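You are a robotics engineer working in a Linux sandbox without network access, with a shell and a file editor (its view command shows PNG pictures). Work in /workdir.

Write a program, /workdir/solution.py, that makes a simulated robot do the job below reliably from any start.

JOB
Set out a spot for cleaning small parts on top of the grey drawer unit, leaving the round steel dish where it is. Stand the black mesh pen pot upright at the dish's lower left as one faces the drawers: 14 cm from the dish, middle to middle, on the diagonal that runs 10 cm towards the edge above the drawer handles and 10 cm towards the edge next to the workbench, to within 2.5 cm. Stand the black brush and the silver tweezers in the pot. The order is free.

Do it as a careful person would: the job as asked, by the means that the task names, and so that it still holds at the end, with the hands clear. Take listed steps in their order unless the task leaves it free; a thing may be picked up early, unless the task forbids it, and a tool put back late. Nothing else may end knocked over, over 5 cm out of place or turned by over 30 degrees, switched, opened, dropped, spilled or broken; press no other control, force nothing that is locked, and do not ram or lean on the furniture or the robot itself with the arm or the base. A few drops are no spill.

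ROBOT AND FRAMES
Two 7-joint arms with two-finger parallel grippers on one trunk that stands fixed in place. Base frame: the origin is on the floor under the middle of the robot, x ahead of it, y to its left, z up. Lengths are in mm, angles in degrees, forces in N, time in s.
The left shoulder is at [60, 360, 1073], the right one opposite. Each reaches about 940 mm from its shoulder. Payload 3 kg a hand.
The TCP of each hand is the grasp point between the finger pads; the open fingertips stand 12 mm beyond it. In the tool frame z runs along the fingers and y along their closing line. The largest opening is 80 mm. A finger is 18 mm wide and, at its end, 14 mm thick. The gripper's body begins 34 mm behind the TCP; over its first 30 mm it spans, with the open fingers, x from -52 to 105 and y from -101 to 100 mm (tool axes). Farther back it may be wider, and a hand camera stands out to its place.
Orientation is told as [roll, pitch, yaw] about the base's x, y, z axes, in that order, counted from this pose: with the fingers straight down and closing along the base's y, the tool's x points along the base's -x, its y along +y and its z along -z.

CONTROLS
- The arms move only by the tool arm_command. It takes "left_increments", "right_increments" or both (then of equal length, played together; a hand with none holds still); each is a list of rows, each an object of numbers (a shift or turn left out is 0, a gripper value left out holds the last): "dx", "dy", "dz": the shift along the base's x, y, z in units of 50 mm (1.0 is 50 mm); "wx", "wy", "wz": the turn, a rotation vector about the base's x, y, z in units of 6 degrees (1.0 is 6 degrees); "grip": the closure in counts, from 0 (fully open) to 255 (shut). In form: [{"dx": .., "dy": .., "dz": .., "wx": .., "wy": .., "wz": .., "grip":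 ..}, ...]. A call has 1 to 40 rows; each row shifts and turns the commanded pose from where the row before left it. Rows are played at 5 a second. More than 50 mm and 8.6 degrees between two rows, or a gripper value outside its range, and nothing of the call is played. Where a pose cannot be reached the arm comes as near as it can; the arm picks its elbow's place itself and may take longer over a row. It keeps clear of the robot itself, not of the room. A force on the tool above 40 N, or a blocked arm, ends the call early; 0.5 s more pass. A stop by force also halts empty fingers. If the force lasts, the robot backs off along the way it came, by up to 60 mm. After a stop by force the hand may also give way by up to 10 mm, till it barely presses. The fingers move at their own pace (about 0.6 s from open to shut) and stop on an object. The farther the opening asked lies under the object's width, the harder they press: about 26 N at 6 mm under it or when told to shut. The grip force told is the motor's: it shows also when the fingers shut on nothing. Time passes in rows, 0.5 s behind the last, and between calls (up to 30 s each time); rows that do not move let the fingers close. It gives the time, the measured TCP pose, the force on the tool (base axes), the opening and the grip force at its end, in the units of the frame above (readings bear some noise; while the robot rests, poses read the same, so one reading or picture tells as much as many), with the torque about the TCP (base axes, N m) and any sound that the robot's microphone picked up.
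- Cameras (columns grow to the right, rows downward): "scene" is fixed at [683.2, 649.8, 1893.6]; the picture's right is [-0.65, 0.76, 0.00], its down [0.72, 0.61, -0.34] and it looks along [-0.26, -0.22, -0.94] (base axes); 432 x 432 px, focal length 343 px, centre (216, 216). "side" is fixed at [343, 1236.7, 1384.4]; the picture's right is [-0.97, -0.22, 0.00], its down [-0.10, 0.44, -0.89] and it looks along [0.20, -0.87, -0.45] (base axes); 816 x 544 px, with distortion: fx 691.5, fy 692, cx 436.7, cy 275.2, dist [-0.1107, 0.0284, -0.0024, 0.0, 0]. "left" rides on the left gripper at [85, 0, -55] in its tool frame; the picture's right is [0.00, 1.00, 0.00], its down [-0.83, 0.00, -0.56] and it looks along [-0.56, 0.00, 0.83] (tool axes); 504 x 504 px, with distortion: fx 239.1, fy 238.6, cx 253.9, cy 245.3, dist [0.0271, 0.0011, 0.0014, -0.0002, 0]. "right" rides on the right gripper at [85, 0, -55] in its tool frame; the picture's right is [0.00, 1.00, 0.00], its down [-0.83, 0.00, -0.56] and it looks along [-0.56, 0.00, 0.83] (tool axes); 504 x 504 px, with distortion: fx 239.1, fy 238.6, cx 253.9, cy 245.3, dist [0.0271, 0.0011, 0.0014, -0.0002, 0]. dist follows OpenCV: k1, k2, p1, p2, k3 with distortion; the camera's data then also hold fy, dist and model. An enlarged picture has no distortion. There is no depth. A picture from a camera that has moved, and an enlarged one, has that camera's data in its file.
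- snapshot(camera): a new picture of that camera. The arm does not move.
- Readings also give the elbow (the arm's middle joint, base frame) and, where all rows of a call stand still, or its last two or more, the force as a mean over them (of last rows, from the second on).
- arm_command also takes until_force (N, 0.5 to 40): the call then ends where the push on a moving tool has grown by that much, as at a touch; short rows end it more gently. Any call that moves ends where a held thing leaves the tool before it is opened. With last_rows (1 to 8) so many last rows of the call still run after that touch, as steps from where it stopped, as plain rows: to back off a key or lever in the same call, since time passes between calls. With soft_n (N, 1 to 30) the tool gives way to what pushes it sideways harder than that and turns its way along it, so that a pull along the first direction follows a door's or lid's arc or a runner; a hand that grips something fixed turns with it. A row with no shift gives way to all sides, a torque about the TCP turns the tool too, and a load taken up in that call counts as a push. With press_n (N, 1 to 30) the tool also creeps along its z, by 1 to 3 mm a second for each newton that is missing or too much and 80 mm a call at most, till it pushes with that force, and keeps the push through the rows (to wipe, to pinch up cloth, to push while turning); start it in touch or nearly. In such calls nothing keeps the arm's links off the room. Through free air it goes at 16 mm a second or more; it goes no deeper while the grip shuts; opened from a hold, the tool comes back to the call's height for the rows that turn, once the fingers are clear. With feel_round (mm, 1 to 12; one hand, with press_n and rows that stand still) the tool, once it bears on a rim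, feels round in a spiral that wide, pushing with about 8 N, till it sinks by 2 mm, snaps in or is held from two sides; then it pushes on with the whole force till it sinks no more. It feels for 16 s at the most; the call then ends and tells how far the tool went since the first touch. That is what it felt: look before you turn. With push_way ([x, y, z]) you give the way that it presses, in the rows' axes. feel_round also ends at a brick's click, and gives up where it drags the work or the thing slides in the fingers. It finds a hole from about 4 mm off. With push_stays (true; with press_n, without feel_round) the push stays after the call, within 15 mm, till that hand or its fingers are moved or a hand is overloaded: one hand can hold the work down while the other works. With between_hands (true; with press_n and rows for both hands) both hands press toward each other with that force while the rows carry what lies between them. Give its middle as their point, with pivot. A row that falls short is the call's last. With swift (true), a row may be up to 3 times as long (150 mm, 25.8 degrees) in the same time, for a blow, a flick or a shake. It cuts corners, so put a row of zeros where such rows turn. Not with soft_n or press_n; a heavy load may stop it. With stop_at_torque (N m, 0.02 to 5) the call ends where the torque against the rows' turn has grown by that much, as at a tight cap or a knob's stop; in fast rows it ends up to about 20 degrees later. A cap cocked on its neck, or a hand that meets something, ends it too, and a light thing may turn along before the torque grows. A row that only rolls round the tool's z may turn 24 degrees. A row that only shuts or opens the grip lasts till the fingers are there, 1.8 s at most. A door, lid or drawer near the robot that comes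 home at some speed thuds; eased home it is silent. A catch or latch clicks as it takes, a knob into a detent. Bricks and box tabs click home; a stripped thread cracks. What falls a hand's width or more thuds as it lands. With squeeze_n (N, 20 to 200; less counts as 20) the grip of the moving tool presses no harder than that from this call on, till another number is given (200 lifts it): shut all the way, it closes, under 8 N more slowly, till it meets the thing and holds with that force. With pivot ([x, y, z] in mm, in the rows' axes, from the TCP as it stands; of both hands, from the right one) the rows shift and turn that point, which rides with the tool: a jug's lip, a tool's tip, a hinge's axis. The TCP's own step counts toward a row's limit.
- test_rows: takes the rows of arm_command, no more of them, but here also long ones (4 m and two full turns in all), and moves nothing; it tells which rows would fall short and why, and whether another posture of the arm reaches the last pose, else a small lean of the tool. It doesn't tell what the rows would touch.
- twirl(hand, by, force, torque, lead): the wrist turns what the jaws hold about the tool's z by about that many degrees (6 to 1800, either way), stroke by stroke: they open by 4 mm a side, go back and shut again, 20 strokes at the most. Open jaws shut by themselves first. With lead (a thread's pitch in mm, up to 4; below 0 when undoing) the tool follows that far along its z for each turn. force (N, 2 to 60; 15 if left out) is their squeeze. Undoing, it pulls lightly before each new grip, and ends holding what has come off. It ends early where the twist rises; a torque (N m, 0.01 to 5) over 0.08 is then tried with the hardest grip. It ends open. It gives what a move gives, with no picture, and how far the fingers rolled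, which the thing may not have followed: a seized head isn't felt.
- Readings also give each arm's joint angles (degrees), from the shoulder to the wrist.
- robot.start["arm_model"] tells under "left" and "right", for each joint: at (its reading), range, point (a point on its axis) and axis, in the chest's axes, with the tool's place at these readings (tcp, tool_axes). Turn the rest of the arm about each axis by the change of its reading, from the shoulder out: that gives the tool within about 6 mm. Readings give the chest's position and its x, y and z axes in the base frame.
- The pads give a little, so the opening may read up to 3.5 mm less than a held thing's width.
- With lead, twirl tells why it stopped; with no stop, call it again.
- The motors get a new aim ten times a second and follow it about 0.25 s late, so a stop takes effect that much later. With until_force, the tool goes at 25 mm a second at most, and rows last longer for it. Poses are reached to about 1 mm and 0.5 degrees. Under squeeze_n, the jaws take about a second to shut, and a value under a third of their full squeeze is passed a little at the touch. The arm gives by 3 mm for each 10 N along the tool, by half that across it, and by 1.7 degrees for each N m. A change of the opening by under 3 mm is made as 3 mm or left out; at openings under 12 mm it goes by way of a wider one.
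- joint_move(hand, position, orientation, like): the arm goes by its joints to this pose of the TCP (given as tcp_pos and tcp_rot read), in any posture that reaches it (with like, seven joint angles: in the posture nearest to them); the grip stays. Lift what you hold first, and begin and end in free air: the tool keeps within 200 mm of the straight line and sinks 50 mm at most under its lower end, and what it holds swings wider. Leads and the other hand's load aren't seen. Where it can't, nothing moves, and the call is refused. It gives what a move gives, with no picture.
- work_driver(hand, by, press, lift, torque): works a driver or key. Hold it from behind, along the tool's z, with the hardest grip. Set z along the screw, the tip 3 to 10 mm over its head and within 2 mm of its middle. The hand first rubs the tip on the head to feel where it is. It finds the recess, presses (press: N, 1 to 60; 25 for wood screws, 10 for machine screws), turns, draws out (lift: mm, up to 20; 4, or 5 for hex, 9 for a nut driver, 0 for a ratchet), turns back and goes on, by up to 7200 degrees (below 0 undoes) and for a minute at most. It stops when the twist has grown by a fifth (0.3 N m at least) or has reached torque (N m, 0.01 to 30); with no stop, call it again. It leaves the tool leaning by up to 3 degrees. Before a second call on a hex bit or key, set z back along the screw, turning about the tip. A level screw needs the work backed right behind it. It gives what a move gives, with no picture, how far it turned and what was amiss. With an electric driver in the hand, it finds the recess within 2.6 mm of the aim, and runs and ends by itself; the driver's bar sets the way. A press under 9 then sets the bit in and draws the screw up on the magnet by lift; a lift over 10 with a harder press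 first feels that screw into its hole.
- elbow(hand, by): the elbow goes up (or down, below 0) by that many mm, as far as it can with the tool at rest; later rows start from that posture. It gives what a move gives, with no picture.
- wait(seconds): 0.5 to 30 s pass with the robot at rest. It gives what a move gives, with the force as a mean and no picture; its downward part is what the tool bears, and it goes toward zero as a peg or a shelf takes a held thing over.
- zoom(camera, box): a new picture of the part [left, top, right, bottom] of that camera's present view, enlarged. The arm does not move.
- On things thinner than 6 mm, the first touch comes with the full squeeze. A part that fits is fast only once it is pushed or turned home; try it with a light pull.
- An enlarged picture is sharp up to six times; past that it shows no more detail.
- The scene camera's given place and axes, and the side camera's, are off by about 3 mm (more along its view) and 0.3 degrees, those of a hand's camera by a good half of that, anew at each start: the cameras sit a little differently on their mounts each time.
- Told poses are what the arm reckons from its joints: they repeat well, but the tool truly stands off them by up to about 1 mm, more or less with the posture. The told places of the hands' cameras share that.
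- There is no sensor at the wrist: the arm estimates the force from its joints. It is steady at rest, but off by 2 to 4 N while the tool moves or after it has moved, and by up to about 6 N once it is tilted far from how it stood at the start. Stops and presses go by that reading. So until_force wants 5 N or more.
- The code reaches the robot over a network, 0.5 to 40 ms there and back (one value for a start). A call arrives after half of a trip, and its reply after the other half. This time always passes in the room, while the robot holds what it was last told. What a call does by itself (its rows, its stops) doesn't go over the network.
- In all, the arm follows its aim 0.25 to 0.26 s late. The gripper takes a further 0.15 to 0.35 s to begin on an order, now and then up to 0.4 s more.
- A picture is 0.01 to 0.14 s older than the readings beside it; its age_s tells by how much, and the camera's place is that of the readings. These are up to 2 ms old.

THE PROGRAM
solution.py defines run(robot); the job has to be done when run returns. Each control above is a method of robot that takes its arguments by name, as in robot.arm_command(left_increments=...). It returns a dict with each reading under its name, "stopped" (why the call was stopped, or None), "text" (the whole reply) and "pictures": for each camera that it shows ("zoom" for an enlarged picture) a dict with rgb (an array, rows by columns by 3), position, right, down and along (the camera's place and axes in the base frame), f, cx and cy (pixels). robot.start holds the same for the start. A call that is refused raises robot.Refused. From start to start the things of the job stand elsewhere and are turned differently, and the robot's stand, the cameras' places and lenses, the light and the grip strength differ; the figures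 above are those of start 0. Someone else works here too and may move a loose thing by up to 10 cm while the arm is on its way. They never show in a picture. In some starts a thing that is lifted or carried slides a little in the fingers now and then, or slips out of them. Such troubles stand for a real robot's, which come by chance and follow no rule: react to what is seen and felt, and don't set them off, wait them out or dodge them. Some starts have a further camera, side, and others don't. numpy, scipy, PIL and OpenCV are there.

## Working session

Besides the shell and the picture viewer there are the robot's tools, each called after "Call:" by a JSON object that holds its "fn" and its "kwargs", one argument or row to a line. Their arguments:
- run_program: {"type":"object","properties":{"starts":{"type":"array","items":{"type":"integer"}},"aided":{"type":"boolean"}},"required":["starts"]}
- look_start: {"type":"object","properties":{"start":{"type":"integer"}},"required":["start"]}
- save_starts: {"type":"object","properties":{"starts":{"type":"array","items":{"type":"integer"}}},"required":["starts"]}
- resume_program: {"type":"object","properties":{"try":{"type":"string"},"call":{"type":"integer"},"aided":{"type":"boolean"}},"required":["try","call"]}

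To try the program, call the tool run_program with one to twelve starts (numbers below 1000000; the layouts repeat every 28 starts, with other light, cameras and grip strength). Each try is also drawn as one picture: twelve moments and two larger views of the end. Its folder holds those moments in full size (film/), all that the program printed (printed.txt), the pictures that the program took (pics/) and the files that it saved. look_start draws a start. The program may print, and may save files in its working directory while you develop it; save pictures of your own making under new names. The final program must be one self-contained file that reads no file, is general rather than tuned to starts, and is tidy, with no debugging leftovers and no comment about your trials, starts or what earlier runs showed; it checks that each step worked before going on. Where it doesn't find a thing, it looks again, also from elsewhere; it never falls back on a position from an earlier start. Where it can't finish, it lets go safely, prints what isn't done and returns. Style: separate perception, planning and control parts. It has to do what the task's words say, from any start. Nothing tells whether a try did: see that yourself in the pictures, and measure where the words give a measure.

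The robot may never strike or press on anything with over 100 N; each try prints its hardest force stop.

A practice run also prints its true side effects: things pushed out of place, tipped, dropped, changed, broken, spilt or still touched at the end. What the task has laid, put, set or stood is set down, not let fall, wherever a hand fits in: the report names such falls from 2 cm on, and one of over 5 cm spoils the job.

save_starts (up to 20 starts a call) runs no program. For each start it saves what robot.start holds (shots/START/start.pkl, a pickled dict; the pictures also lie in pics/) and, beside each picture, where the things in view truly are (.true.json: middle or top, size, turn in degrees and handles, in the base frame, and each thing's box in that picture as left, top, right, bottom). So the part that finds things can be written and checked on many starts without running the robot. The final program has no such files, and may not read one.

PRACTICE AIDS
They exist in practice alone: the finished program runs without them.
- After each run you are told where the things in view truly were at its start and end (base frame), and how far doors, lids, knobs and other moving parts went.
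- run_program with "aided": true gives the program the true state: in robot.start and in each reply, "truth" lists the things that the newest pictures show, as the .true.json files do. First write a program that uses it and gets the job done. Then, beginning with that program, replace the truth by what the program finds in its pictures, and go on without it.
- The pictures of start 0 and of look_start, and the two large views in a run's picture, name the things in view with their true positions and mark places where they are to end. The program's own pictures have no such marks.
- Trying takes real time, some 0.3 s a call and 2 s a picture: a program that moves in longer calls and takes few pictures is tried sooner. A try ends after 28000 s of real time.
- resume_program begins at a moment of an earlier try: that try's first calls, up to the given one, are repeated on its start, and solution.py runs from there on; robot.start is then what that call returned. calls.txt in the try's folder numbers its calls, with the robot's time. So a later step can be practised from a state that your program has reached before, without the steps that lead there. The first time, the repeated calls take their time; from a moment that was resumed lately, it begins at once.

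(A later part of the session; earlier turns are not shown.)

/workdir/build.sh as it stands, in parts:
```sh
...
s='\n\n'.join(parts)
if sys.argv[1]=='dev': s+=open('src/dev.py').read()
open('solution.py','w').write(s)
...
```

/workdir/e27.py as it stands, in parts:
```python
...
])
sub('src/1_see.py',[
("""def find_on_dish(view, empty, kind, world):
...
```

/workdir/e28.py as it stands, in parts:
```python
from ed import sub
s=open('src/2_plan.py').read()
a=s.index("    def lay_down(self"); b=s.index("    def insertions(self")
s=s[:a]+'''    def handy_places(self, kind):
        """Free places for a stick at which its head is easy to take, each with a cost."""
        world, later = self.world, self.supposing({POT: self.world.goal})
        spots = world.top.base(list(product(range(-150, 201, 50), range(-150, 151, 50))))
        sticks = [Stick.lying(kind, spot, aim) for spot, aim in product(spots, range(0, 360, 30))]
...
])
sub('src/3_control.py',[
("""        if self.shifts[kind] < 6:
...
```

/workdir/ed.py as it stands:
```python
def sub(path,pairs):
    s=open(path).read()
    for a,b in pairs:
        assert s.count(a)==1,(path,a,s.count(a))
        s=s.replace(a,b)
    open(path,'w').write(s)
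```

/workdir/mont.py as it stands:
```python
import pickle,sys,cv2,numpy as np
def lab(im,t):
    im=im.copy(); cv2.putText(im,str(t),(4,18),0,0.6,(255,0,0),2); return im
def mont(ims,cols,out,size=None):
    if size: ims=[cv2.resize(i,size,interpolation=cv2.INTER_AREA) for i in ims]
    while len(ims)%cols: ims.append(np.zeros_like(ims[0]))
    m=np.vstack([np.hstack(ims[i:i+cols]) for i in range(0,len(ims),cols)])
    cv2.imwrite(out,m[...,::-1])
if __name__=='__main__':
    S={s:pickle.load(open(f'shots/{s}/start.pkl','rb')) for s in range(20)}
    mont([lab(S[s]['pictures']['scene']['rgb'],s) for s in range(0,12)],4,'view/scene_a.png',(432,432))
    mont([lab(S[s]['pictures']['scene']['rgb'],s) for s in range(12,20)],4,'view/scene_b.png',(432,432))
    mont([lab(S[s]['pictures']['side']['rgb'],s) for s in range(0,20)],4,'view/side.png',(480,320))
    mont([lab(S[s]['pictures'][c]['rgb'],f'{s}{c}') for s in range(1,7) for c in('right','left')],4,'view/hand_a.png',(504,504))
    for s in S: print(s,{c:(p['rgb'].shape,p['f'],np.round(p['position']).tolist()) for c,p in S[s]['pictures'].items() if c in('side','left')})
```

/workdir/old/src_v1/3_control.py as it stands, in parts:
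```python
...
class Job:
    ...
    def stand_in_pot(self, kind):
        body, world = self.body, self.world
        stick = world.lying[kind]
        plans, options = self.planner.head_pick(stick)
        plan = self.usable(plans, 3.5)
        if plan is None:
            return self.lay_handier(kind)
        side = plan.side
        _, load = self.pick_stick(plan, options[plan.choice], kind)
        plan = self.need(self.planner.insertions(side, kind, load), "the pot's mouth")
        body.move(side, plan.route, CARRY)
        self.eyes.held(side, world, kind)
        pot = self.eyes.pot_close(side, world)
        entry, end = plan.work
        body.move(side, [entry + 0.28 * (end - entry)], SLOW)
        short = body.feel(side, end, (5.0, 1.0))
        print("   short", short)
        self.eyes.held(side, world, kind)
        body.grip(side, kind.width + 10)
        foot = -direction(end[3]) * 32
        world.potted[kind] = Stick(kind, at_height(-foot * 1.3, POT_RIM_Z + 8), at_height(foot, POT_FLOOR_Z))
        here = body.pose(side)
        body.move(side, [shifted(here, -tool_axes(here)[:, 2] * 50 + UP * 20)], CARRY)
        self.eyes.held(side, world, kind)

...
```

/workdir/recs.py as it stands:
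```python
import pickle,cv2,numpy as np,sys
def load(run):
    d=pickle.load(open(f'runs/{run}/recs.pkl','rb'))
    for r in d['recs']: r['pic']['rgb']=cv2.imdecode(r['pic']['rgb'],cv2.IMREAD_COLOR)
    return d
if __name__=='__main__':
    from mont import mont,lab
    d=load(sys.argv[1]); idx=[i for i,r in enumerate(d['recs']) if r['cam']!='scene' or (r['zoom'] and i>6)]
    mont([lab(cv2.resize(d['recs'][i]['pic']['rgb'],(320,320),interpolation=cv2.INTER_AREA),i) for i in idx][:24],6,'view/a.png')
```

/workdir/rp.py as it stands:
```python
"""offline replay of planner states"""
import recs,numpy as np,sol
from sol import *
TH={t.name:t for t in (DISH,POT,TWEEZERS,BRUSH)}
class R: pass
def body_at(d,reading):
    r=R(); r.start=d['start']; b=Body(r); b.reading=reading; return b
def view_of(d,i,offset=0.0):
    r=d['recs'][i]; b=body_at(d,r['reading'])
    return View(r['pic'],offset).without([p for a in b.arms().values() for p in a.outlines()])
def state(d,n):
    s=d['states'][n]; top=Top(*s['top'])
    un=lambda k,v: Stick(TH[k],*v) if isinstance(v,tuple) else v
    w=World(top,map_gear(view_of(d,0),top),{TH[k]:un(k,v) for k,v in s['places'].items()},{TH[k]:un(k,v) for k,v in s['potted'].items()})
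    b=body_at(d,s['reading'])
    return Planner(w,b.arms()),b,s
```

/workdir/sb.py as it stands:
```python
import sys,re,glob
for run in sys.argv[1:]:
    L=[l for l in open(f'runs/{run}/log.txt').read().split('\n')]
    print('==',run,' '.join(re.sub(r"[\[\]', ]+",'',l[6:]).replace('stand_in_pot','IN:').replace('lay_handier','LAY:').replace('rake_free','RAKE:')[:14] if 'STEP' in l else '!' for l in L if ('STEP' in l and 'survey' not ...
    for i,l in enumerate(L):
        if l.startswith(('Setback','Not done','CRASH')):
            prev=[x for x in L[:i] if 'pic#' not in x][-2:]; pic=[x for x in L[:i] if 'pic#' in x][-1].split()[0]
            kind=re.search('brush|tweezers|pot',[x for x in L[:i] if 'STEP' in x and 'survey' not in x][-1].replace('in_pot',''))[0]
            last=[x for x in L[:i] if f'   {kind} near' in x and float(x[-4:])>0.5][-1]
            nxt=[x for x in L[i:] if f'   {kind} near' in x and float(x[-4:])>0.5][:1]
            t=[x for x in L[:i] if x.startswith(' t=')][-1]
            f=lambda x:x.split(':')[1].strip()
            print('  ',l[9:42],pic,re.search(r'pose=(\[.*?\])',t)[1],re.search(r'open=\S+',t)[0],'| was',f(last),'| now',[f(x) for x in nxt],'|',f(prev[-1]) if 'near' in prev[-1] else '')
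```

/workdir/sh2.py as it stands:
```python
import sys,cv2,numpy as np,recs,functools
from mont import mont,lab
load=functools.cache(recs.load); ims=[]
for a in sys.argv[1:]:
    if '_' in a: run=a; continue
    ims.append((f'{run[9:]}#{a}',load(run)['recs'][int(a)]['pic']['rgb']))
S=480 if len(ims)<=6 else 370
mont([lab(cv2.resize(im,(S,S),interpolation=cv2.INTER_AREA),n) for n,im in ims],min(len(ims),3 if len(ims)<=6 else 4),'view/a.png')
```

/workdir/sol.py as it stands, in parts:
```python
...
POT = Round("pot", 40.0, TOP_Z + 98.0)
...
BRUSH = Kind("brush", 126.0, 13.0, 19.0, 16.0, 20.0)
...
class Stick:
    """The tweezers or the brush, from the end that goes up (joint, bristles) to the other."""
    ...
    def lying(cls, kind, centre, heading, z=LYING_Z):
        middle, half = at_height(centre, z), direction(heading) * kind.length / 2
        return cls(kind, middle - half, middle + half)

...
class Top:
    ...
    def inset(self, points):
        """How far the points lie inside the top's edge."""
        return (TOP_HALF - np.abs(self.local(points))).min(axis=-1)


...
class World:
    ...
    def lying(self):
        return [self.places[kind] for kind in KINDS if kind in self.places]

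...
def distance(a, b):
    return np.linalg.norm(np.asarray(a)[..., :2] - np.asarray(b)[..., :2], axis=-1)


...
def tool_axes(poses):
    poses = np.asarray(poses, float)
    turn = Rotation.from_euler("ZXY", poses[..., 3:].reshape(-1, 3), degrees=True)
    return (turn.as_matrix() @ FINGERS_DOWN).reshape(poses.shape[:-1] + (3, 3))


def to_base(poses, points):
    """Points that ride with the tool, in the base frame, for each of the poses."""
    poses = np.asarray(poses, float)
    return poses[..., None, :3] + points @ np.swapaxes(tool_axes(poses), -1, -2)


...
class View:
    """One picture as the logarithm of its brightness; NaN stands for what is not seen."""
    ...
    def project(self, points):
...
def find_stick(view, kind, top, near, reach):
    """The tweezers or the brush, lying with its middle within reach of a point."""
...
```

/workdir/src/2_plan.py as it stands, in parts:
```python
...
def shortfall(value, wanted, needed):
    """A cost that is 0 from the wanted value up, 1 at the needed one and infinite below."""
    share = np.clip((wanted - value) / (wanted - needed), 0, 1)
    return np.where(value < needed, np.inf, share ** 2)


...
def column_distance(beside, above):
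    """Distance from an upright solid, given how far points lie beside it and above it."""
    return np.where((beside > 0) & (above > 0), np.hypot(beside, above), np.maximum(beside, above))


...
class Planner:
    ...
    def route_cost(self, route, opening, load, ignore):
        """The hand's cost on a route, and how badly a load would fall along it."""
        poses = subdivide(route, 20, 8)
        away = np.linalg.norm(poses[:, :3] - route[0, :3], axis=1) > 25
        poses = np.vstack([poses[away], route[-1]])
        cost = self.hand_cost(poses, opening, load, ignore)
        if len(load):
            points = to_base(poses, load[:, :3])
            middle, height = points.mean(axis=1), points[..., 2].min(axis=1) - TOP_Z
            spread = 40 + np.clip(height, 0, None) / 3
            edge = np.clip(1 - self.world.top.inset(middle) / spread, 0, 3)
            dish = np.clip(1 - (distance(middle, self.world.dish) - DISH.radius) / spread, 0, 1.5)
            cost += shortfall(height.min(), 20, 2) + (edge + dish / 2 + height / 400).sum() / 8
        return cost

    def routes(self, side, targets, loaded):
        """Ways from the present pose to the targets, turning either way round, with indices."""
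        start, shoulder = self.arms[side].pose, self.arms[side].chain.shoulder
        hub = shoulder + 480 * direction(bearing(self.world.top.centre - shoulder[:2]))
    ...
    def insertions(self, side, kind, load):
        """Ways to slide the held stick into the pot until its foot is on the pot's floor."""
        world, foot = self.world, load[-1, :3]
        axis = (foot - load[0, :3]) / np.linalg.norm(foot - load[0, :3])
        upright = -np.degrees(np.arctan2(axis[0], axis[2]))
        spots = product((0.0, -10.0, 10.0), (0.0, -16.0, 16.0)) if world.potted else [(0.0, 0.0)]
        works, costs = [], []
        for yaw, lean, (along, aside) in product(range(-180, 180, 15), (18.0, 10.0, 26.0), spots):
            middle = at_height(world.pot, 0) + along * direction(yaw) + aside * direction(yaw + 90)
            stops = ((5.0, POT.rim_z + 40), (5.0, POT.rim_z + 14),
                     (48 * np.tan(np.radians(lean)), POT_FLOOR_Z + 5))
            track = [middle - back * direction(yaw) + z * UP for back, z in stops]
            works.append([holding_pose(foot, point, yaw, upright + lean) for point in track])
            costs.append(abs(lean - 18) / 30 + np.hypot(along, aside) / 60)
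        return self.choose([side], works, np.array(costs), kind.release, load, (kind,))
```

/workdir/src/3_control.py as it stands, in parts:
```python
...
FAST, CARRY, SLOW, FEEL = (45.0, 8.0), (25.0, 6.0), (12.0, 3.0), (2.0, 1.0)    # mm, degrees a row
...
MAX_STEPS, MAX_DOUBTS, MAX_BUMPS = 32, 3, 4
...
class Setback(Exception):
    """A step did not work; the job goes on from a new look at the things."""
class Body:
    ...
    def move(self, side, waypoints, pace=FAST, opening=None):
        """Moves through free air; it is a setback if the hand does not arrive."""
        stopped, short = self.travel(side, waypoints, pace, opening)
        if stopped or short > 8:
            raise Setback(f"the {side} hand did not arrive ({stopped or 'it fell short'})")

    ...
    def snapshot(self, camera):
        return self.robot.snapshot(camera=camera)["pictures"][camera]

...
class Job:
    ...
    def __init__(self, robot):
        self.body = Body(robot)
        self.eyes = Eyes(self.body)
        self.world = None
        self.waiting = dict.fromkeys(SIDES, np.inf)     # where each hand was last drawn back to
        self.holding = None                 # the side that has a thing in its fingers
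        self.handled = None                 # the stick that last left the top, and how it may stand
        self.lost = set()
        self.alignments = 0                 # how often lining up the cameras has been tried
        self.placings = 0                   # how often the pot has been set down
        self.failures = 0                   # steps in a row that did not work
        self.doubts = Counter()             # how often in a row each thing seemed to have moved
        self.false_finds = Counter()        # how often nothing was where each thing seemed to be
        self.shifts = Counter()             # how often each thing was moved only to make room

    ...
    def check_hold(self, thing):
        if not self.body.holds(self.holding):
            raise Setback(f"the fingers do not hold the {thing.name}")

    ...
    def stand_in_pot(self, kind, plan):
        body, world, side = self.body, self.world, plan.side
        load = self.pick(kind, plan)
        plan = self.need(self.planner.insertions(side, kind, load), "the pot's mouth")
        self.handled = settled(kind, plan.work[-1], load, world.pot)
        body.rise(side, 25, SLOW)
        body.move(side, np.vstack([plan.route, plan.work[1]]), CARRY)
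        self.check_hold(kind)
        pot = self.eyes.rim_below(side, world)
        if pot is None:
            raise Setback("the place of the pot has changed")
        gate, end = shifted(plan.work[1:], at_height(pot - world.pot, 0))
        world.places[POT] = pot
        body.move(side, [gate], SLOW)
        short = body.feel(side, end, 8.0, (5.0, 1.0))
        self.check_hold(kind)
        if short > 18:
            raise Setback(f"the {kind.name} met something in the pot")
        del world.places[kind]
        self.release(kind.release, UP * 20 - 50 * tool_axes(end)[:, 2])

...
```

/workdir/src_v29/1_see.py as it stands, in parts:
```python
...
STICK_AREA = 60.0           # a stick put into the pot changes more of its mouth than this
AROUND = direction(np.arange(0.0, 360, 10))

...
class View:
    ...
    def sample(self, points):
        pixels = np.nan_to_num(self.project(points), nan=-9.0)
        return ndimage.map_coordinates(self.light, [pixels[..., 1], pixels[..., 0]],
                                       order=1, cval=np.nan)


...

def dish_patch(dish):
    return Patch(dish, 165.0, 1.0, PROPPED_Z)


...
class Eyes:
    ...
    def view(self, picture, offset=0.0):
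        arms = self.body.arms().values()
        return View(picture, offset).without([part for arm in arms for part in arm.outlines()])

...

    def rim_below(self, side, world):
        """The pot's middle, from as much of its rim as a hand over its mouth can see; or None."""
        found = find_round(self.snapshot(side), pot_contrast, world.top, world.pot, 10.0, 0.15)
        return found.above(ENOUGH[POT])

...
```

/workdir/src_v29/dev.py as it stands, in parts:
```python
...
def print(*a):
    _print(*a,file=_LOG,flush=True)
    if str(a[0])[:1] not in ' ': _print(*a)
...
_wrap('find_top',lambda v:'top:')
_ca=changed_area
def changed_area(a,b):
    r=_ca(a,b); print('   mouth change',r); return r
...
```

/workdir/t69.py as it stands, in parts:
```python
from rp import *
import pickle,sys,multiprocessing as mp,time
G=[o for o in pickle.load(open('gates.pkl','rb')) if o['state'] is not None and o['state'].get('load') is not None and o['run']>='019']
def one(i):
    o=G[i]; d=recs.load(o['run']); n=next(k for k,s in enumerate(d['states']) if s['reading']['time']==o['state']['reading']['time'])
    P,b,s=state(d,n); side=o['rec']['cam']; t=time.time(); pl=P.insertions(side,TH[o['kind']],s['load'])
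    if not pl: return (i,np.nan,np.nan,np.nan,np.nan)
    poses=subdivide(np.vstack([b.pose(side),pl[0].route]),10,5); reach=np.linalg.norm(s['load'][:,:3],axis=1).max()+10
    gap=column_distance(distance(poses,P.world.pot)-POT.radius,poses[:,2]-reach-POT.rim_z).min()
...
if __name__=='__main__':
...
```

```bash
cd /workdir && python - <<'E'
from ed import sub
sub('src/2_plan.py',[('''        """The hand's cost on a route, and how badly a load would fall along it."""''',
'''        """The hand's cost on a route, and what a held stick risks if it falls or swings down."""'''),
('''            cost += shortfall(height.min(), 20, 2) + (edge + dish / 2 + height / 400).sum() / 8
''','''            cost += shortfall(height.min(), 20, 2) + (edge + dish / 2 + height / 400).sum() / 8
            hanging_z = poses[:, 2] - np.linalg.norm(load[-1, :3]) - 10
            gap = column_distance(distance(poses, self.world.pot) - POT.radius,
                                  hanging_z - POT.rim_z).min()
            cost += 2 * max(1 - gap / 40, 0) ** 2
'''),
('((5.0, POT.rim_z + 40), (5.0, POT.rim_z + 14),','((5.0, POT.rim_z + 52), (5.0, POT.rim_z + 14),')])
E
./build.sh dev; time python t69.py
```

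```text
50 0
[[  13.28   21.81   25.93   32.77   40.2    40.36   41.88]
 [   1.15    1.55    1.82    2.92    3.83    4.36    5.31]
 [   0.54    0.6     0.64    0.73    0.83    1.27    1.43]
 [ 916.03  948.2   950.81  952.34  975.12  984.65 1000.73]]
real	0m29.291s
user	0m51.158s
sys	0m3.658s
```

```bash
cd /workdir && python - <<'E'
from ed import sub
sub('src/1_see.py',[('''def dish_patch(dish):
''','''def edge_strength(view, start, end, across):
    """How clearly a pair of edges, one rising and one falling, runs beside a line."""
    points = np.linspace(start, end, 20)[:, None] + np.arange(-11, 11.1, 0.5)[:, None] * across
    light = view.sample(points)
    slope = np.median(light[:, 2:] - light[:, :-2], axis=0)
    return np.minimum(slope.max(), -slope.min())


def dish_patch(dish):
'''),
('''    def rim_below(self, side, world):
''','''    def foot_missing(self, side, load):
        """Whether the held stick's lower end is not where the grip should have put it."""
        pose = self.body.pose(side)
        return edge_strength(self.snapshot(side), *to_base(pose, load[[-3, -2], :3]),
                             tool_axes(pose)[:, 1]) < STICK_EDGES

    def rim_below(self, side, world):
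'''),
('''AROUND = direction''','''STICK_EDGES = 0.035         # the edges of a held stick stand out more than this
AROUND = direction''')])
sub('src/3_control.py',[('''        body.move(side, np.vstack([plan.route, plan.work[1]]), CARRY)
        self.check_hold(kind)
        pot =''','''        body.move(side, plan.route, CARRY)
        self.check_hold(kind)
        if self.swings[kind] < MAX_DOUBTS and self.eyes.foot_missing(side, load):
            self.swings[kind] += 1
            raise Setback(f"the {kind.name} has turned in the fingers")
        body.move(side, plan.work[1:2], CARRY)
        pot ='''),
('''        self.shifts = Counter() ''','''        self.swings = Counter()             # how often each stick seemed to turn in the fingers
        self.shifts = Counter() ''')])
sub('src/dev.py',[("_ca=changed_area\n","""_es=edge_strength
def edge_strength(*a):
    r=_es(*a); print('   edges',round(float(r),3)); return r
_ca=changed_area
""")])
E
./build.sh dev
```

```text
(no output)
```

Call:
{"fn": "run_program", "kwargs": {
  "starts": [224,118,119,120,121,122,123,124]
}}

```text
start 224: the program ran to its end; ended at 185 s after 152 calls; force stops 0; side effects: none; picture: runs/032_start224/film.png
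truly, at the start (base frame, mm): pen pot middle [346.0, 257.0, 849.0], turned 73.0 degrees; top of the drawer unit top [540.0, 440.0, 800.0], turned 180.0 degrees; antistatic brush middle [625.0, 664.0, 809.0], turned -28.0 degrees; tweezers middle [375.0, 520.0, 803.0], turned 117.0 degrees; steel parts dish middle [525.0, 277.0, 815.0], turned 180.0 degrees; top drawer middle [475.0, 440.0, 693.0], slid to 0.0 (shut 0.0, open 475.0)
truly, at the end (base frame, mm): pen pot middle [431.0, 373.0, 849.0], turned 75.0 degrees; top of the drawer unit top [540.0, 440.0, 800.0], turned 180.0 degrees; antistatic brush middle [405.0, 400.0, 868.0], turned 134.0 degrees; tweezers middle [431.0, 363.0, 858.0], turned 88.0 degrees
truly, parts that move: top drawer slides from 0 (shut) to 475 (open) mm: 0 at the start, 0 to 0 on the way, 0 at the end; second drawer slides from 0 (shut) to 475 (open) mm: 0 at the start, 0 to 0 on the way, 0 at the end; third drawer slides from 0 (shut) to 475 (open) mm: 0 at the start, 0 to 0 on the way, 0 at the end

start 118: the program ran to its end; ended at 184 s after 147 calls; force stops 0; side effects: none; picture: runs/032_start118/film.png
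truly, at the start (base frame, mm): pen pot middle [492.0, -112.0, 849.0], turned 75.0 degrees; top of the drawer unit top [693.0, -141.0, 800.0], turned 135.0 degrees; antistatic brush middle [836.0, -316.0, 809.0], turned -98.0 degrees; tweezers middle [592.0, 143.0, 803.0], turned -10.0 degrees; fume extractor middle [792.0, 339.0, 890.0], turned -135.0 degrees; extractor key middle [728.0, 321.0, 828.0], slid to -0.0 (shut 0.0, open 2.0)
truly, at the end (base frame, mm): pen pot middle [696.0, -45.0, 849.0], turned 78.0 degrees; top of the drawer unit top [693.0, -141.0, 800.0], turned 135.0 degrees; antistatic brush middle [698.0, -53.0, 862.0], turned 19.0 degrees; tweezers middle [688.0, -37.0, 858.0], turned -46.0 degrees; sponge middle [530.0, 530.0, 816.0]
truly, parts that move: extractor key slides from 0 (shut) to 2 (open) mm: -0 at the start, -0 to -0 on the way, -0 at the end; top drawer slides from 0 (shut) to 475 (open) mm: 0 at the start, 0 to 0 on the way, 0 at the end; second drawer slides from 0 (shut) to 475 (open) mm: 0 at the start, 0 to 0 on the way, 0 at the end; third drawer slides from 0 (shut) to 475 (open) mm: 0 at the start, 0 to 0 on the way, 0 at the end; extractor fan turns from 0 (shut) to 360 (open) degrees: -0 at the start, -0 to -0 on the way, -0 at the end; temperature dial turns from 0 (shut) to 250 (open) degrees: 0 at the start, 0 to 0 on the way, 0 at the end
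Setback: the place of the tweezers has changed

start 119: the program ran to its end; ended at 201 s after 146 calls; force stops 0; side effects: none; picture: runs/032_start119/film.png
truly, at the start (base frame, mm): pen pot middle [409.0, -105.0, 849.0], turned -124.0 degrees; top of the drawer unit top [622.0, -141.0, 800.0], turned 135.0 degrees; antistatic brush middle [653.0, 68.0, 809.0], turned -130.0 degrees; tweezers middle [457.0, 51.0, 803.0], turned 63.0 degrees; steel parts dish middle [551.0, -200.0, 815.0], turned 135.0 degrees; extractor fan middle [724.0, 337.0, 896.0], turned to -0.0 degrees (shut 0.0, open 360.0); fume extractor middle [721.0, 339.0, 890.0], turned -135.0 degrees; extractor key middle [658.0, 321.0, 828.0], slid to -0.0 (shut 0.0, open 2.0)
truly, at the end (base frame, mm): pen pot middle [549.0, -57.0, 849.0], turned -123.0 degrees; top of the drawer unit top [622.0, -141.0, 800.0], turned 135.0 degrees; antistatic brush middle [549.0, -44.0, 865.0], turned 156.0 degrees; tweezers middle [537.0, -51.0, 859.0], turned -32.0 degrees; sponge middle [460.0, 530.0, 816.0]; alcohol pad tin middle [541.0, 470.0, 809.0], turned -135.0 degrees
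truly, parts that move: extractor fan turns from 0 (shut) to 360 (open) degrees: -0 at the start, -0 to -0 on the way, -0 at the end; extractor key slides from 0 (shut) to 2 (open) mm: -0 at the start, -0 to -0 on the way, -0 at the end; top drawer slides from 0 (shut) to 475 (open) mm: 0 at the start, 0 to 0 on the way, 0 at the end; second drawer slides from 0 (shut) to 475 (open) mm: 0 at the start, 0 to 0 on the way, 0 at the end; third drawer slides from 0 (shut) to 475 (open) mm: 0 at the start, 0 to 0 on the way, 0 at the end

start 120: the program ran to its end; ended at 152 s after 122 calls; force stops 0; side effects: none; picture: runs/032_start120/film.png
truly, at the start (base frame, mm): pen pot middle [437.0, -171.0, 849.0], turned -114.0 degrees; top of the drawer unit top [658.0, -106.0, 800.0], turned 135.0 degrees; antistatic brush middle [745.0, -248.0, 809.0], turned -145.0 degrees; tweezers middle [388.0, -10.0, 803.0], turned -76.0 degrees; steel parts dish middle [681.0, -16.0, 815.0], turned 135.0 degrees; extractor fan middle [759.0, 372.0, 896.0], turned to -0.0 degrees (shut 0.0, open 360.0); fume extractor middle [757.0, 375.0, 890.0], turned -135.0 degrees; extractor key middle [693.0, 356.0, 828.0], slid to -0.0 (shut 0.0, open 2.0)
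truly, at the end (base frame, mm): pen pot middle [683.0, 132.0, 849.0], turned -118.0 degrees; top of the drawer unit top [658.0, -106.0, 800.0], turned 135.0 degrees; antistatic brush middle [680.0, 121.0, 863.0], turned -16.0 degrees; tweezers middle [686.0, 134.0, 855.0], turned -83.0 degrees; sponge middle [495.0, 566.0, 816.0]
truly, parts that move: extractor fan turns from 0 (shut) to 360 (open) degrees: -0 at the start, -0 to -0 on the way, -0 at the end; extractor key slides from 0 (shut) to 2 (open) mm: -0 at the start, -0 to -0 on the way, -0 at the end; top drawer slides from 0 (shut) to 475 (open) mm: 0 at the start, 0 to 0 on the way, 0 at the end; second drawer slides from 0 (shut) to 475 (open) mm: 0 at the start, 0 to 0 on the way, 0 at the end; temperature dial turns from 0 (shut) to 250 (open) degrees: 0 at the start, 0 to 0 on the way, 0 at the end; station power key slides from 0 (shut) to 2 (open) mm: -0 at the start, -0 to -0 on the way, -0 at the end; third drawer slides from 0 (shut) to 475 (open) mm: 0 at the start, 0 to 0 on the way, 0 at the end
Setback: the place of the brush has changed

start 121: the program ran to its end; ended at 218 s after 166 calls; force stops 0; side effects: none; picture: runs/032_start121/film.png
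truly, at the start (base frame, mm): pen pot middle [421.0, -175.0, 849.0], turned 117.0 degrees; top of the drawer unit top [658.0, -106.0, 800.0], turned 135.0 degrees; antistatic brush middle [834.0, -244.0, 809.0], turned -84.0 degrees; tweezers middle [323.0, -79.0, 803.0], turned -120.0 degrees; steel parts dish middle [617.0, -115.0, 815.0], turned 135.0 degrees; fume extractor middle [757.0, 375.0, 890.0], turned -135.0 degrees; extractor key middle [693.0, 356.0, 828.0], slid to -0.0 (shut 0.0, open 2.0)
truly, at the end (base frame, mm): pen pot middle [619.0, 24.0, 849.0], turned 124.0 degrees; top of the drawer unit top [658.0, -106.0, 800.0], turned 135.0 degrees; antistatic brush middle [619.0, 13.0, 864.0], turned 0.0 degrees; tweezers middle [618.0, 26.0, 855.0], turned -56.0 degrees; sponge middle [495.0, 566.0, 816.0]
truly, parts that move: extractor key slides from 0 (shut) to 2 (open) mm: -0 at the start, -0 to -0 on the way, -0 at the end; top drawer slides from 0 (shut) to 475 (open) mm: 0 at the start, 0 to 0 on the way, 0 at the end; second drawer slides from 0 (shut) to 475 (open) mm: 0 at the start, 0 to 0 on the way, 0 at the end; third drawer slides from 0 (shut) to 475 (open) mm: 0 at the start, 0 to 0 on the way, 0 at the end; extractor fan turns from 0 (shut) to 360 (open) degrees: -0 at the start, -0 to -0 on the way, -0 at the end
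Setback: the right hand did not arrive (stopped in row 9 (right hand): the held thing left the tool; the commanded pose is now the measured one)
Setback: the place of the brush has changed

start 122: the program ran to its end; ended at 207 s after 158 calls; force stops 0; side effects: none; picture: runs/032_start122/film.png
truly, at the start (base frame, mm): pen pot middle [436.0, -88.0, 849.0], turned 78.0 degrees; top of the drawer unit top [658.0, -106.0, 800.0], turned 135.0 degrees; antistatic brush middle [724.0, 75.0, 809.0], turned -175.0 degrees; tweezers middle [439.0, 47.0, 803.0], turned 121.0 degrees; steel parts dish middle [601.0, -187.0, 815.0], turned 135.0 degrees; extractor fan middle [759.0, 372.0, 896.0], turned to -0.0 degrees (shut 0.0, open 360.0); extractor key middle [693.0, 356.0, 828.0], slid to -0.0 (shut 0.0, open 2.0); fume extractor middle [757.0, 375.0, 890.0], turned -135.0 degrees
truly, at the end (base frame, mm): pen pot middle [605.0, -46.0, 849.0], turned 76.0 degrees; top of the drawer unit top [658.0, -106.0, 800.0], turned 135.0 degrees; antistatic brush middle [597.0, -44.0, 862.0], turned -108.0 degrees; tweezers middle [597.0, -70.0, 863.0], turned 78.0 degrees; sponge middle [495.0, 566.0, 816.0]
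truly, parts that move: extractor fan turns from 0 (shut) to 360 (open) degrees: -0 at the start, -0 to -0 on the way, -0 at the end; extractor key slides from 0 (shut) to 2 (open) mm: -0 at the start, -0 to -0 on the way, -0 at the end; top drawer slides from 0 (shut) to 475 (open) mm: 0 at the start, 0 to 0 on the way, 0 at the end; second drawer slides from 0 (shut) to 475 (open) mm: 0 at the start, 0 to 0 on the way, 0 at the end; third drawer slides from 0 (shut) to 475 (open) mm: 0 at the start, 0 to 0 on the way, 0 at the end
Setback: the fingers do not hold the tweezers
Setback: the place of the brush has changed

start 123: the program ran to its end; ended at 171 s after 130 calls; force stops 0; side effects: none; picture: runs/032_start123/film.png
truly, at the start (base frame, mm): pen pot middle [471.0, -75.0, 849.0], turned -91.0 degrees; top of the drawer unit top [693.0, -71.0, 800.0], turned 135.0 degrees; antistatic brush middle [631.0, 50.0, 809.0], turned -160.0 degrees; tweezers middle [369.0, 9.0, 803.0], turned 36.0 degrees; extractor fan middle [795.0, 408.0, 896.0], turned to -0.0 degrees (shut 0.0, open 360.0); extractor key middle [728.0, 392.0, 828.0], slid to -0.0 (shut 0.0, open 2.0); fume extractor middle [792.0, 410.0, 890.0], turned -135.0 degrees; steel parts dish middle [795.0, -100.0, 815.0], turned 135.0 degrees
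truly, at the end (base frame, mm): pen pot middle [795.0, 41.0, 849.0], turned -5.0 degrees; top of the drawer unit top [693.0, -71.0, 800.0], turned 135.0 degrees; antistatic brush middle [787.0, 37.0, 862.0], turned -66.0 degrees; tweezers middle [797.0, 40.0, 855.0], turned 110.0 degrees
truly, parts that move: extractor fan turns from 0 (shut) to 360 (open) degrees: -0 at the start, -0 to -0 on the way, -0 at the end; extractor key slides from 0 (shut) to 2 (open) mm: -0 at the start, -0 to -0 on the way, -0 at the end; top drawer slides from 0 (shut) to 475 (open) mm: 0 at the start, 0 to 0 on the way, 0 at the end; second drawer slides from 0 (shut) to 475 (open) mm: 0 at the start, 0 to 0 on the way, 0 at the end
Setback: the left hand did not arrive (stopped in row 10 (left hand): the held thing left the tool; the commanded pose is now the measured one)

start 124: the program ran to its end; ended at 170 s after 129 calls; force stops 0; side effects: none; picture: runs/032_start124/film.png
truly, at the start (base frame, mm): pen pot middle [438.0, -163.0, 849.0], turned 168.0 degrees; top of the drawer unit top [658.0, -106.0, 800.0], turned 135.0 degrees; antistatic brush middle [872.0, -165.0, 809.0], turned -24.0 degrees; tweezers middle [321.0, -82.0, 803.0], turned -98.0 degrees; steel parts dish middle [646.0, -98.0, 815.0], turned 135.0 degrees
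truly, at the end (base frame, mm): pen pot middle [643.0, 42.0, 849.0], turned 175.0 degrees; top of the drawer unit top [658.0, -106.0, 800.0], turned 135.0 degrees; antistatic brush middle [644.0, 45.0, 861.0], turned 21.0 degrees; tweezers middle [639.0, 55.0, 859.0], turned -69.0 degrees; sponge middle [495.0, 566.0, 816.0]
truly, parts that move: top drawer slides from 0 (shut) to 475 (open) mm: 0 at the start, 0 to 0 on the way, 0 at the end; second drawer slides from 0 (shut) to 475 (open) mm: 0 at the start, 0 to 0 on the way, 0 at the end; extractor key slides from 0 (shut) to 2 (open) mm: -0 at the start, -0 to -0 on the way, -0 at the end; extractor fan turns from 0 (shut) to 360 (open) degrees: -0 at the start, -0 to -0 on the way, -0 at the end; third drawer slides from 0 (shut) to 475 (open) mm: 0 at the start, 0 to 0 on the way, 0 at the end
```

```bash
cd /workdir && grep -h "edges" runs/032_*/log.txt | tr -d '\n'; echo; python sb.py 032_start{224,121,122,123}; grep -n "" runs/032_start224/log.txt | sed -n "/stand_in_pot \['brush/,\$p" | cut -c1-190 | head -42
```

```text
   edges 0.284   edges 1.46   edges 0.305   edges 1.381   edges 0.352   edges 1.517   edges 0.277   edges 1.379   edges 0.125   edges 1.086   edges 0.247   edges 0.892   edges 0.283   edges 1.464   edges 0.176   edges nan
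== 032_start224 align_cameras move_pot427.03 LAY:tweezers IN:tweezers IN:brush move_pot425.03
== 032_start121 align_cameras LAY:brush ! move_pot619.02 IN:tweezers LAY:brush ! LAY:brush IN:brush
   the right hand did not arrive (st pic#23 [749.3, -145.6, 861.3, -40.0, 0.3, -0.5] open=0.0 | was c=[833.0, -239.0] h=96.0 s=0.66 | now ['c=[805.7, -194.5] h=134.3 s=0.78'] | 
   the place of the brush has change pic#55 [798.7, -191.5, 838.6, 134.1, 0.1, 15.1] open=35.6 | was c=[757.4, -160.1] h=134.4 s=0.64 | now ['c=[730.8, -138.6] h=134.2 s=0.82'] | c=[757.4, -160.1] h=134.4 s=0.64
== 032_start122 align_cameras move_pot604.0- IN:tweezers ! LAY:brush IN:brush ! LAY:brush IN:brush
   the fingers do not hold the tweez pic#27 [600.9, -51.5, 965.9, -120.1, -0.1, -46.9] open=0.0 | was c=[440.1, 42.9] h=120.7 s=0.66 | now [] | 
   the place of the brush has change pic#48 [617.2, 127.0, 838.1, 150.1, 0.2, 34.8] open=36.0 | was c=[658.1, 104.2] h=-30.0 s=0.85 | now ['c=[663.7, 25.9] h=-30.3 s=0.82'] | c=[627.2, 103.7] h=77.0 s=0.11
== 032_start123 align_cameras move_pot798.04 IN:tweezers IN:brush ! IN:brush
   the left hand did not arrive (sto pic#44 [612.8, 31.7, 1016.1, -147.9, -0.5, 24.9] open=0.0 | was c=[631.5, 50.7] h=20.6 s=0.83 | now ['c=[688.0, 76.1] h=26.7 s=0.69'] | 
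169: STEP stand_in_pot ['brush', '']
170: t=129.8 l n=18  pose=[667.6, 642.3, 892.5, -26.8, -0.1, 25.3] q=[-36, 46, 23, 78, -34, 81, -32] F=[0.1, -1.8, -1.0] open=35.7  
171:  pic#52 left
172:   brush near [626.0, 664.0] r30: c=[627.3, 662.7] h=152.3 s=0.84
173: t=131.2 l n=3  pose=[667.7, 640.6, 837.8, -27.8, -0.1, 24.9] q=[-37, 51, 23, 79, -37, 76, -30] F=[0.2, -0.5, -2.6] open=35.7  
174:  pic#53 left
175:   brush near [627.0, 663.0] r30: c=[629.8, 661.1] h=151.9 s=0.83
176: t=134.0 l n=11 UF pose=[671.2, 639.2, 816.7, -28.3, -0.1, 24.9] q=[-36, 53, 23, 78, -37, 75, -30] F=[0.5, -0.9, -2.2] open=35.7  
177:  pic#54 left
178:   brush near [630.0, 661.0] r30: c=[624.3, 663.8] h=152.2 s=0.81
179: t=135.3 l n=1  pose=[671.2, 639.2, 816.7, -28.3, -0.1, 24.9] q=[-36, 53, 23, 78, -37, 75, -30] F=[0.5, -0.8, -2.2] open=11.5  
180: plans S15 78 [('l', 3.85), ('l', 3.87), ('l', 3.88), ('l', 3.9)] -> ([0], None) cpu 44.5
181: t=137.5 l n=3  pose=[671.1, 640.2, 841.5, -28.2, -0.2, 24.9] q=[-36, 51, 23, 78, -36, 76, -31] F=[-1.1, -1.2, -2.7] open=11.5  
182: t=145.0 l n=35  pose=[440.3, 390.8, 1062.1, 165.1, 0.2, -55.1] q=[-70, 30, 81, 112, -23, 121, -170] F=[0.7, -0.2, -4.2] open=11.8  
183:  pic#55 left
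184:   edges nan
185: t=146.0 l n=2  pose=[439.6, 390.0, 1022.1, 165.2, -0.2, -55.3] q=[-66, 33, 77, 115, -26, 117, -168] F=[-0.5, -0.8, -3.2] open=11.8  
186:  pic#56 left
187:   pot near [426.0, 377.0] r10: [426.7, 378.5] s=0.93
188: t=146.7 l n=1  pose=[439.6, 391.5, 1022.2, 165.1, 0.2, -54.7] q=[-68, 32, 78, 115, -26, 116, -169] F=[0.0, -0.3, -3.7] open=11.8  
189: t=151.3 l n=20 UF pose=[442.7, 390.0, 930.3, 164.8, 0.1, -55.4] q=[-59, 41, 67, 117, -32, 109, -164] F=[1.0, -2.9, -2.5] open=11.8 STOP stopped in row 20 (left hand): TOUCH 
190: t=152.7 l n=1  pose=[442.7, 390.0, 930.3, 164.8, 0.1, -55.4] q=[-59, 41, 67, 117, -32, 109, -164] F=[0.7, -2.7, -2.7] open=19.7  
191: t=153.8 l n=3  pose=[483.2, 379.6, 979.2, 164.9, 0.2, -55.3] q=[-54, 41, 67, 106, -30, 116, -166] F=[-0.9, 0.6, -2.2] open=19.7  
192: STEP survey []
193: plans S16 24 [('l', 0.72), ('l', 1.09), ('l', 1.2), ('l', 1.28)] -> ([0], None) cpu 44.6
194: t=162.4 l n=40  pose=[330.2, 379.4, 1379.3, 0.2, -0.2, -0.1] q=[-81, -57, 27, 106, 28, 125, -48] F=[-1.8, -0.5, -1.9] open=19.7  
195:  pic#57 scene zoom
196:   dish near [525.0, 276.0] r30: [524.7, 276.0] s=0.76
197:  pic#58 scene zoom
198:   pot near [427.0, 378.0] r30: [441.7, 369.5] s=0.75
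199:  pic#59 scene zoom
200:   pot near [442.0, 369.0] r30: [440.7, 369.7] s=0.69
201:   mouth change 332.75
202:  pic#60 scene zoom
203:   brush near [343.0, 438.0] r135: c=[469.9, 326.2] h=76.7 s=0.15
204:  pic#61 scene zoom
205:   brush near [343.0, 613.0] r135: c=[235.9, 625.9] h=-89.3 s=0.22
206:  pic#62 scene zoom
207:   brush near [343.0, 263.0] r135: c=[468.8, 321.6] h=76.3 s=0.15
208:  pic#63 scene zoom
209:   brush near [543.0, 438.0] r135: c=[469.7, 323.6] h=76.3 s=0.16
210:  pic#64 scene zoom
```

View /workdir/runs/032_start224/film.png

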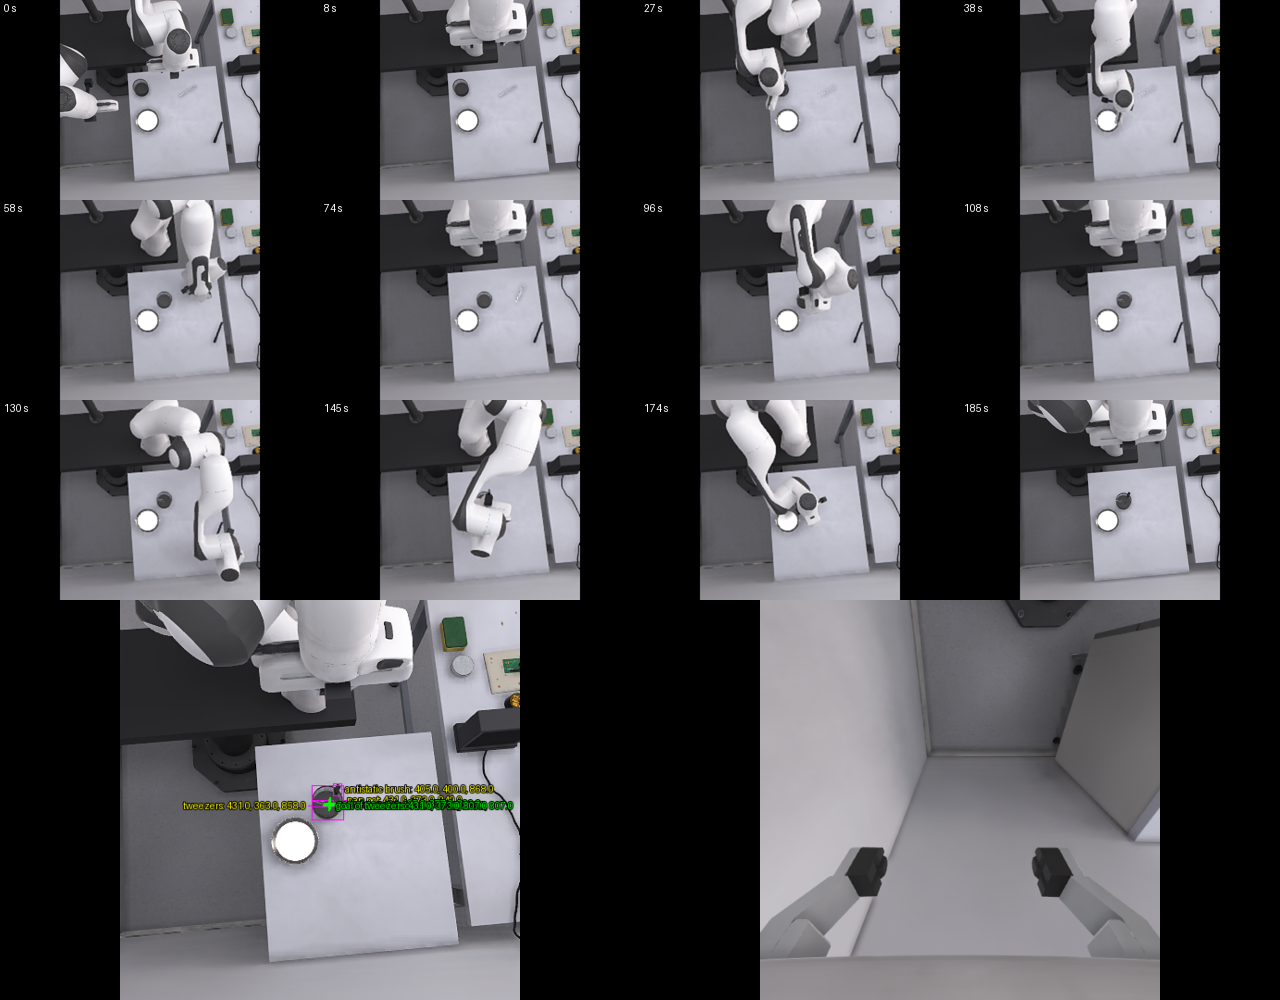

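```bash
cd /workdir && grep "pic#" runs/032_start224/log.txt | tail -3; tail -22 runs/032_start224/log.txt | cut -c1-150; python sh2.py 032_start224 54 55 56 59 $(grep -A1 "pic#" runs/032_start224/log.txt | grep -B1 "pot near" | grep -o "pic#[0-9]*" | tail -2 | cut -c5-)
```

```text
  pic#72 scene zoom
  pic#73 scene zoom
  pic#74 scene zoom
  pic#70 left
   pot near [443.0, 366.0] r30: [441.4, 367.4] s=0.68
 t=174.5 l n=18 UF pose=[477.5, 381.7, 889.4, -70.1, 0.4, 0.2] q=[-87, -33, 90, 149, 52, 43, -109] F=[0.3, -0.7, -1.0] open=29.6  
  pic#71 left
   pot near [441.0, 367.0] r30: [443.4, 369.9] s=0.73
 t=175.6 l n=1  pose=[477.3, 381.5, 889.0, -69.5, 0.2, 0.2] q=[-87, -33, 90, 149, 52, 43, -109] F=[0.4, -1.0, -0.1] open=4.6  
  pic#72 scene zoom
   dish near [527.0, 273.0] r110: [530.4, 271.7] s=0.78
 plans S18 6 [('l', 0.11), ('l', 0.25), ('l', 0.26), ('l', 0.37)] -> ([0], None) cpu 49.2
 t=176.6 l n=1  pose=[477.4, 381.7, 900.3, -70.1, 0.3, 0.2] q=[-84, -33, 87, 149, 50, 45, -108] F=[-0.2, -0.7, -3.4] open=4.6  
 t=177.5 l n=2  pose=[467.1, 386.1, 900.8, -69.1, -0.2, -0.1] q=[-82, -33, 85, 151, 50, 46, -108] F=[0.1, -1.2, -2.8] open=4.6  
 t=179.4 l n=7 UF pose=[466.8, 386.6, 888.4, -69.5, -0.3, 0.0] q=[-86, -33, 88, 151, 52, 44, -110] F=[-0.1, -2.3, 1.1] open=4.6  
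 t=180.5 l n=1  pose=[466.4, 386.5, 887.1, -69.5, -0.2, 0.0] q=[-86, -33, 89, 151, 52, 43, -110] F=[0.7, -0.9, -1.1] open=23.7  
 t=181.6 l n=3  pose=[465.8, 386.1, 956.8, -69.5, -0.2, 0.0] q=[-74, -39, 72, 149, 47, 56, -107] F=[0.3, 0.0, -3.1] open=23.7  
 STEP survey []
 plans S19 24 [('l', 0.25), ('l', 0.33), ('l', 0.64), ('l', 0.69)] -> ([0], None) cpu 49.3
 t=184.7 l n=12  pose=[330.2, 380.5, 1380.0, -0.1, 0.4, 0.0] q=[-81, -57, 27, 106, 27, 124, -49] F=[1.5, -1.7, -2.9] open=23.7  
  pic#73 scene zoom
   dish near [530.0, 272.0] r30: [528.4, 271.3] s=0.75
  pic#74 scene zoom
   pot near [430.0, 372.0] r30: [434.4, 370.2] s=0.72
   mouth change 29.0
```

View /workdir/view/a.png

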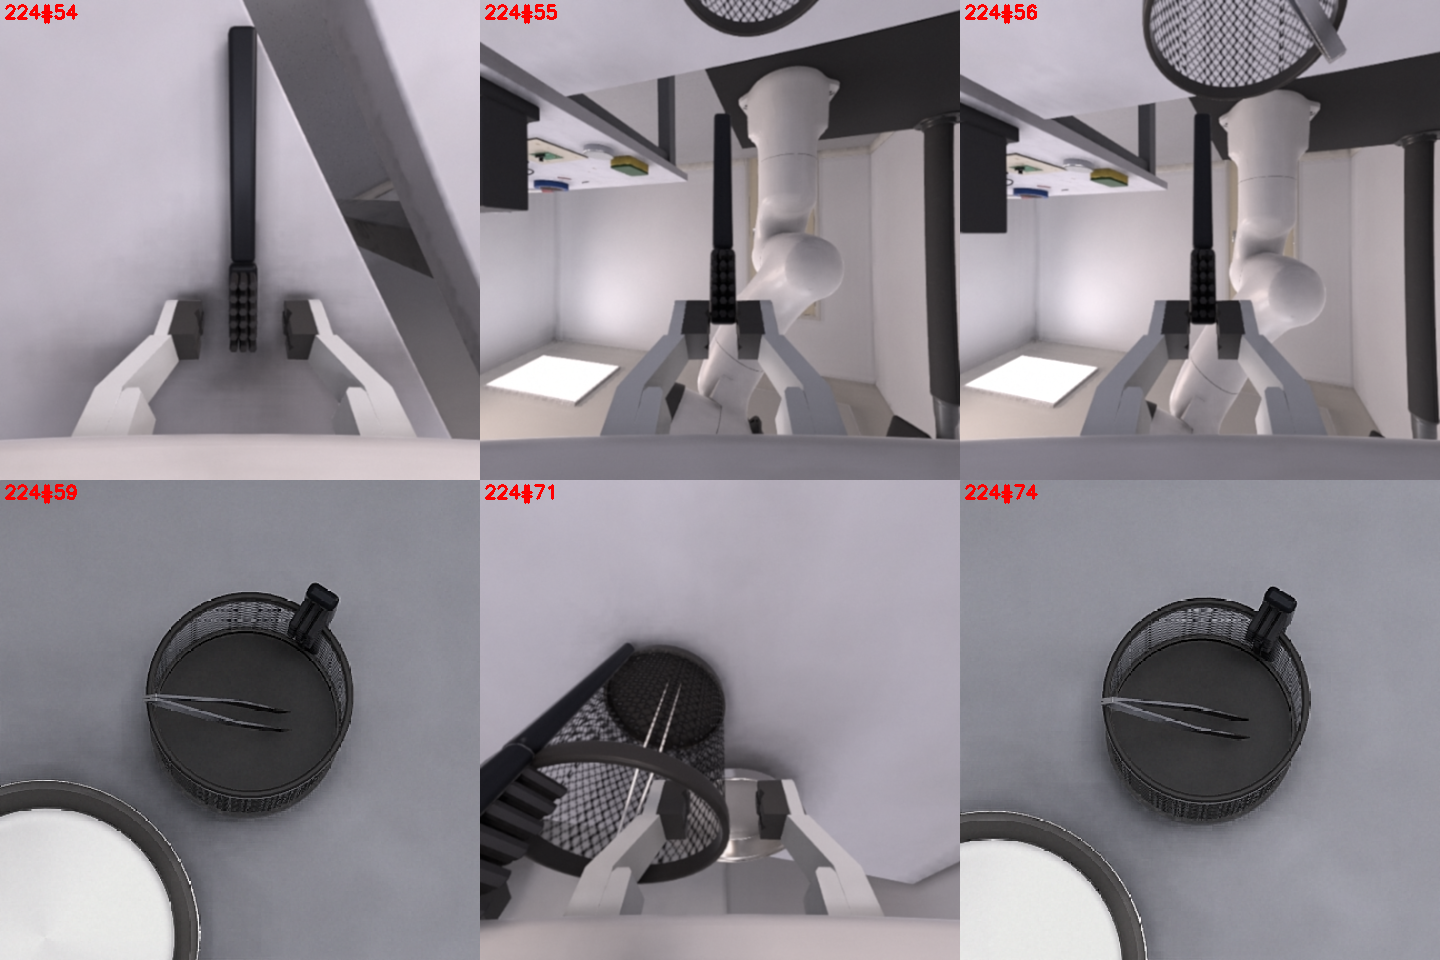

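```bash
cd /workdir && cat > t70.py <<'E'
from rp import *
from mont import mont,lab
d=recs.load('032_start224'); P,b,s=state(d,14); top=P.world.top
ims=[]
for i in (52,53,54):
    v=view_of(d,i); f=find_stick(v,BRUSH,top,np.array([625.,664]),30.0)
    im=d['recs'][i]['pic']['rgb'].copy()
    for p,c in ((f.place,(255,0,0)),(Stick.lying(BRUSH,[625,664],152),(0,255,0))):
        for q in v.project(np.array([p.head,p.foot])): cv2.circle(im,tuple(np.round(q).astype(int)),2,c,-1)
    print(i,f.place.centre,f.score,top.inset(f.place.foot)); ims.append(im)
mont(ims,3,'view/a.png')
v=View(d['recs'][55]['pic']); b=body_at(d,d['recs'][55]['reading']); pose=b.pose('left'); load=d['states'][15]['load']
print(edge_strength(v,*to_base(pose,load[[-3,-2],:3]),tool_axes(pose)[:,1]), v.project(to_base(pose,load[[-3,-2,-1],:3])))
E
python t70.py
```

```text
52 [627.09655254 662.80953496] 0.8320770922132484 5.874398620929526
53 [630.06565322 661.02457467] 0.8248655001890678 7.6033059156355876
54 [624.31493538 663.77753842] 0.8091695260160054 4.766860808035517
0.029305458 [[252.09301344 114.57579703]
 [251.9761271   84.05306909]
 [251.85087393  51.94399586]]
```

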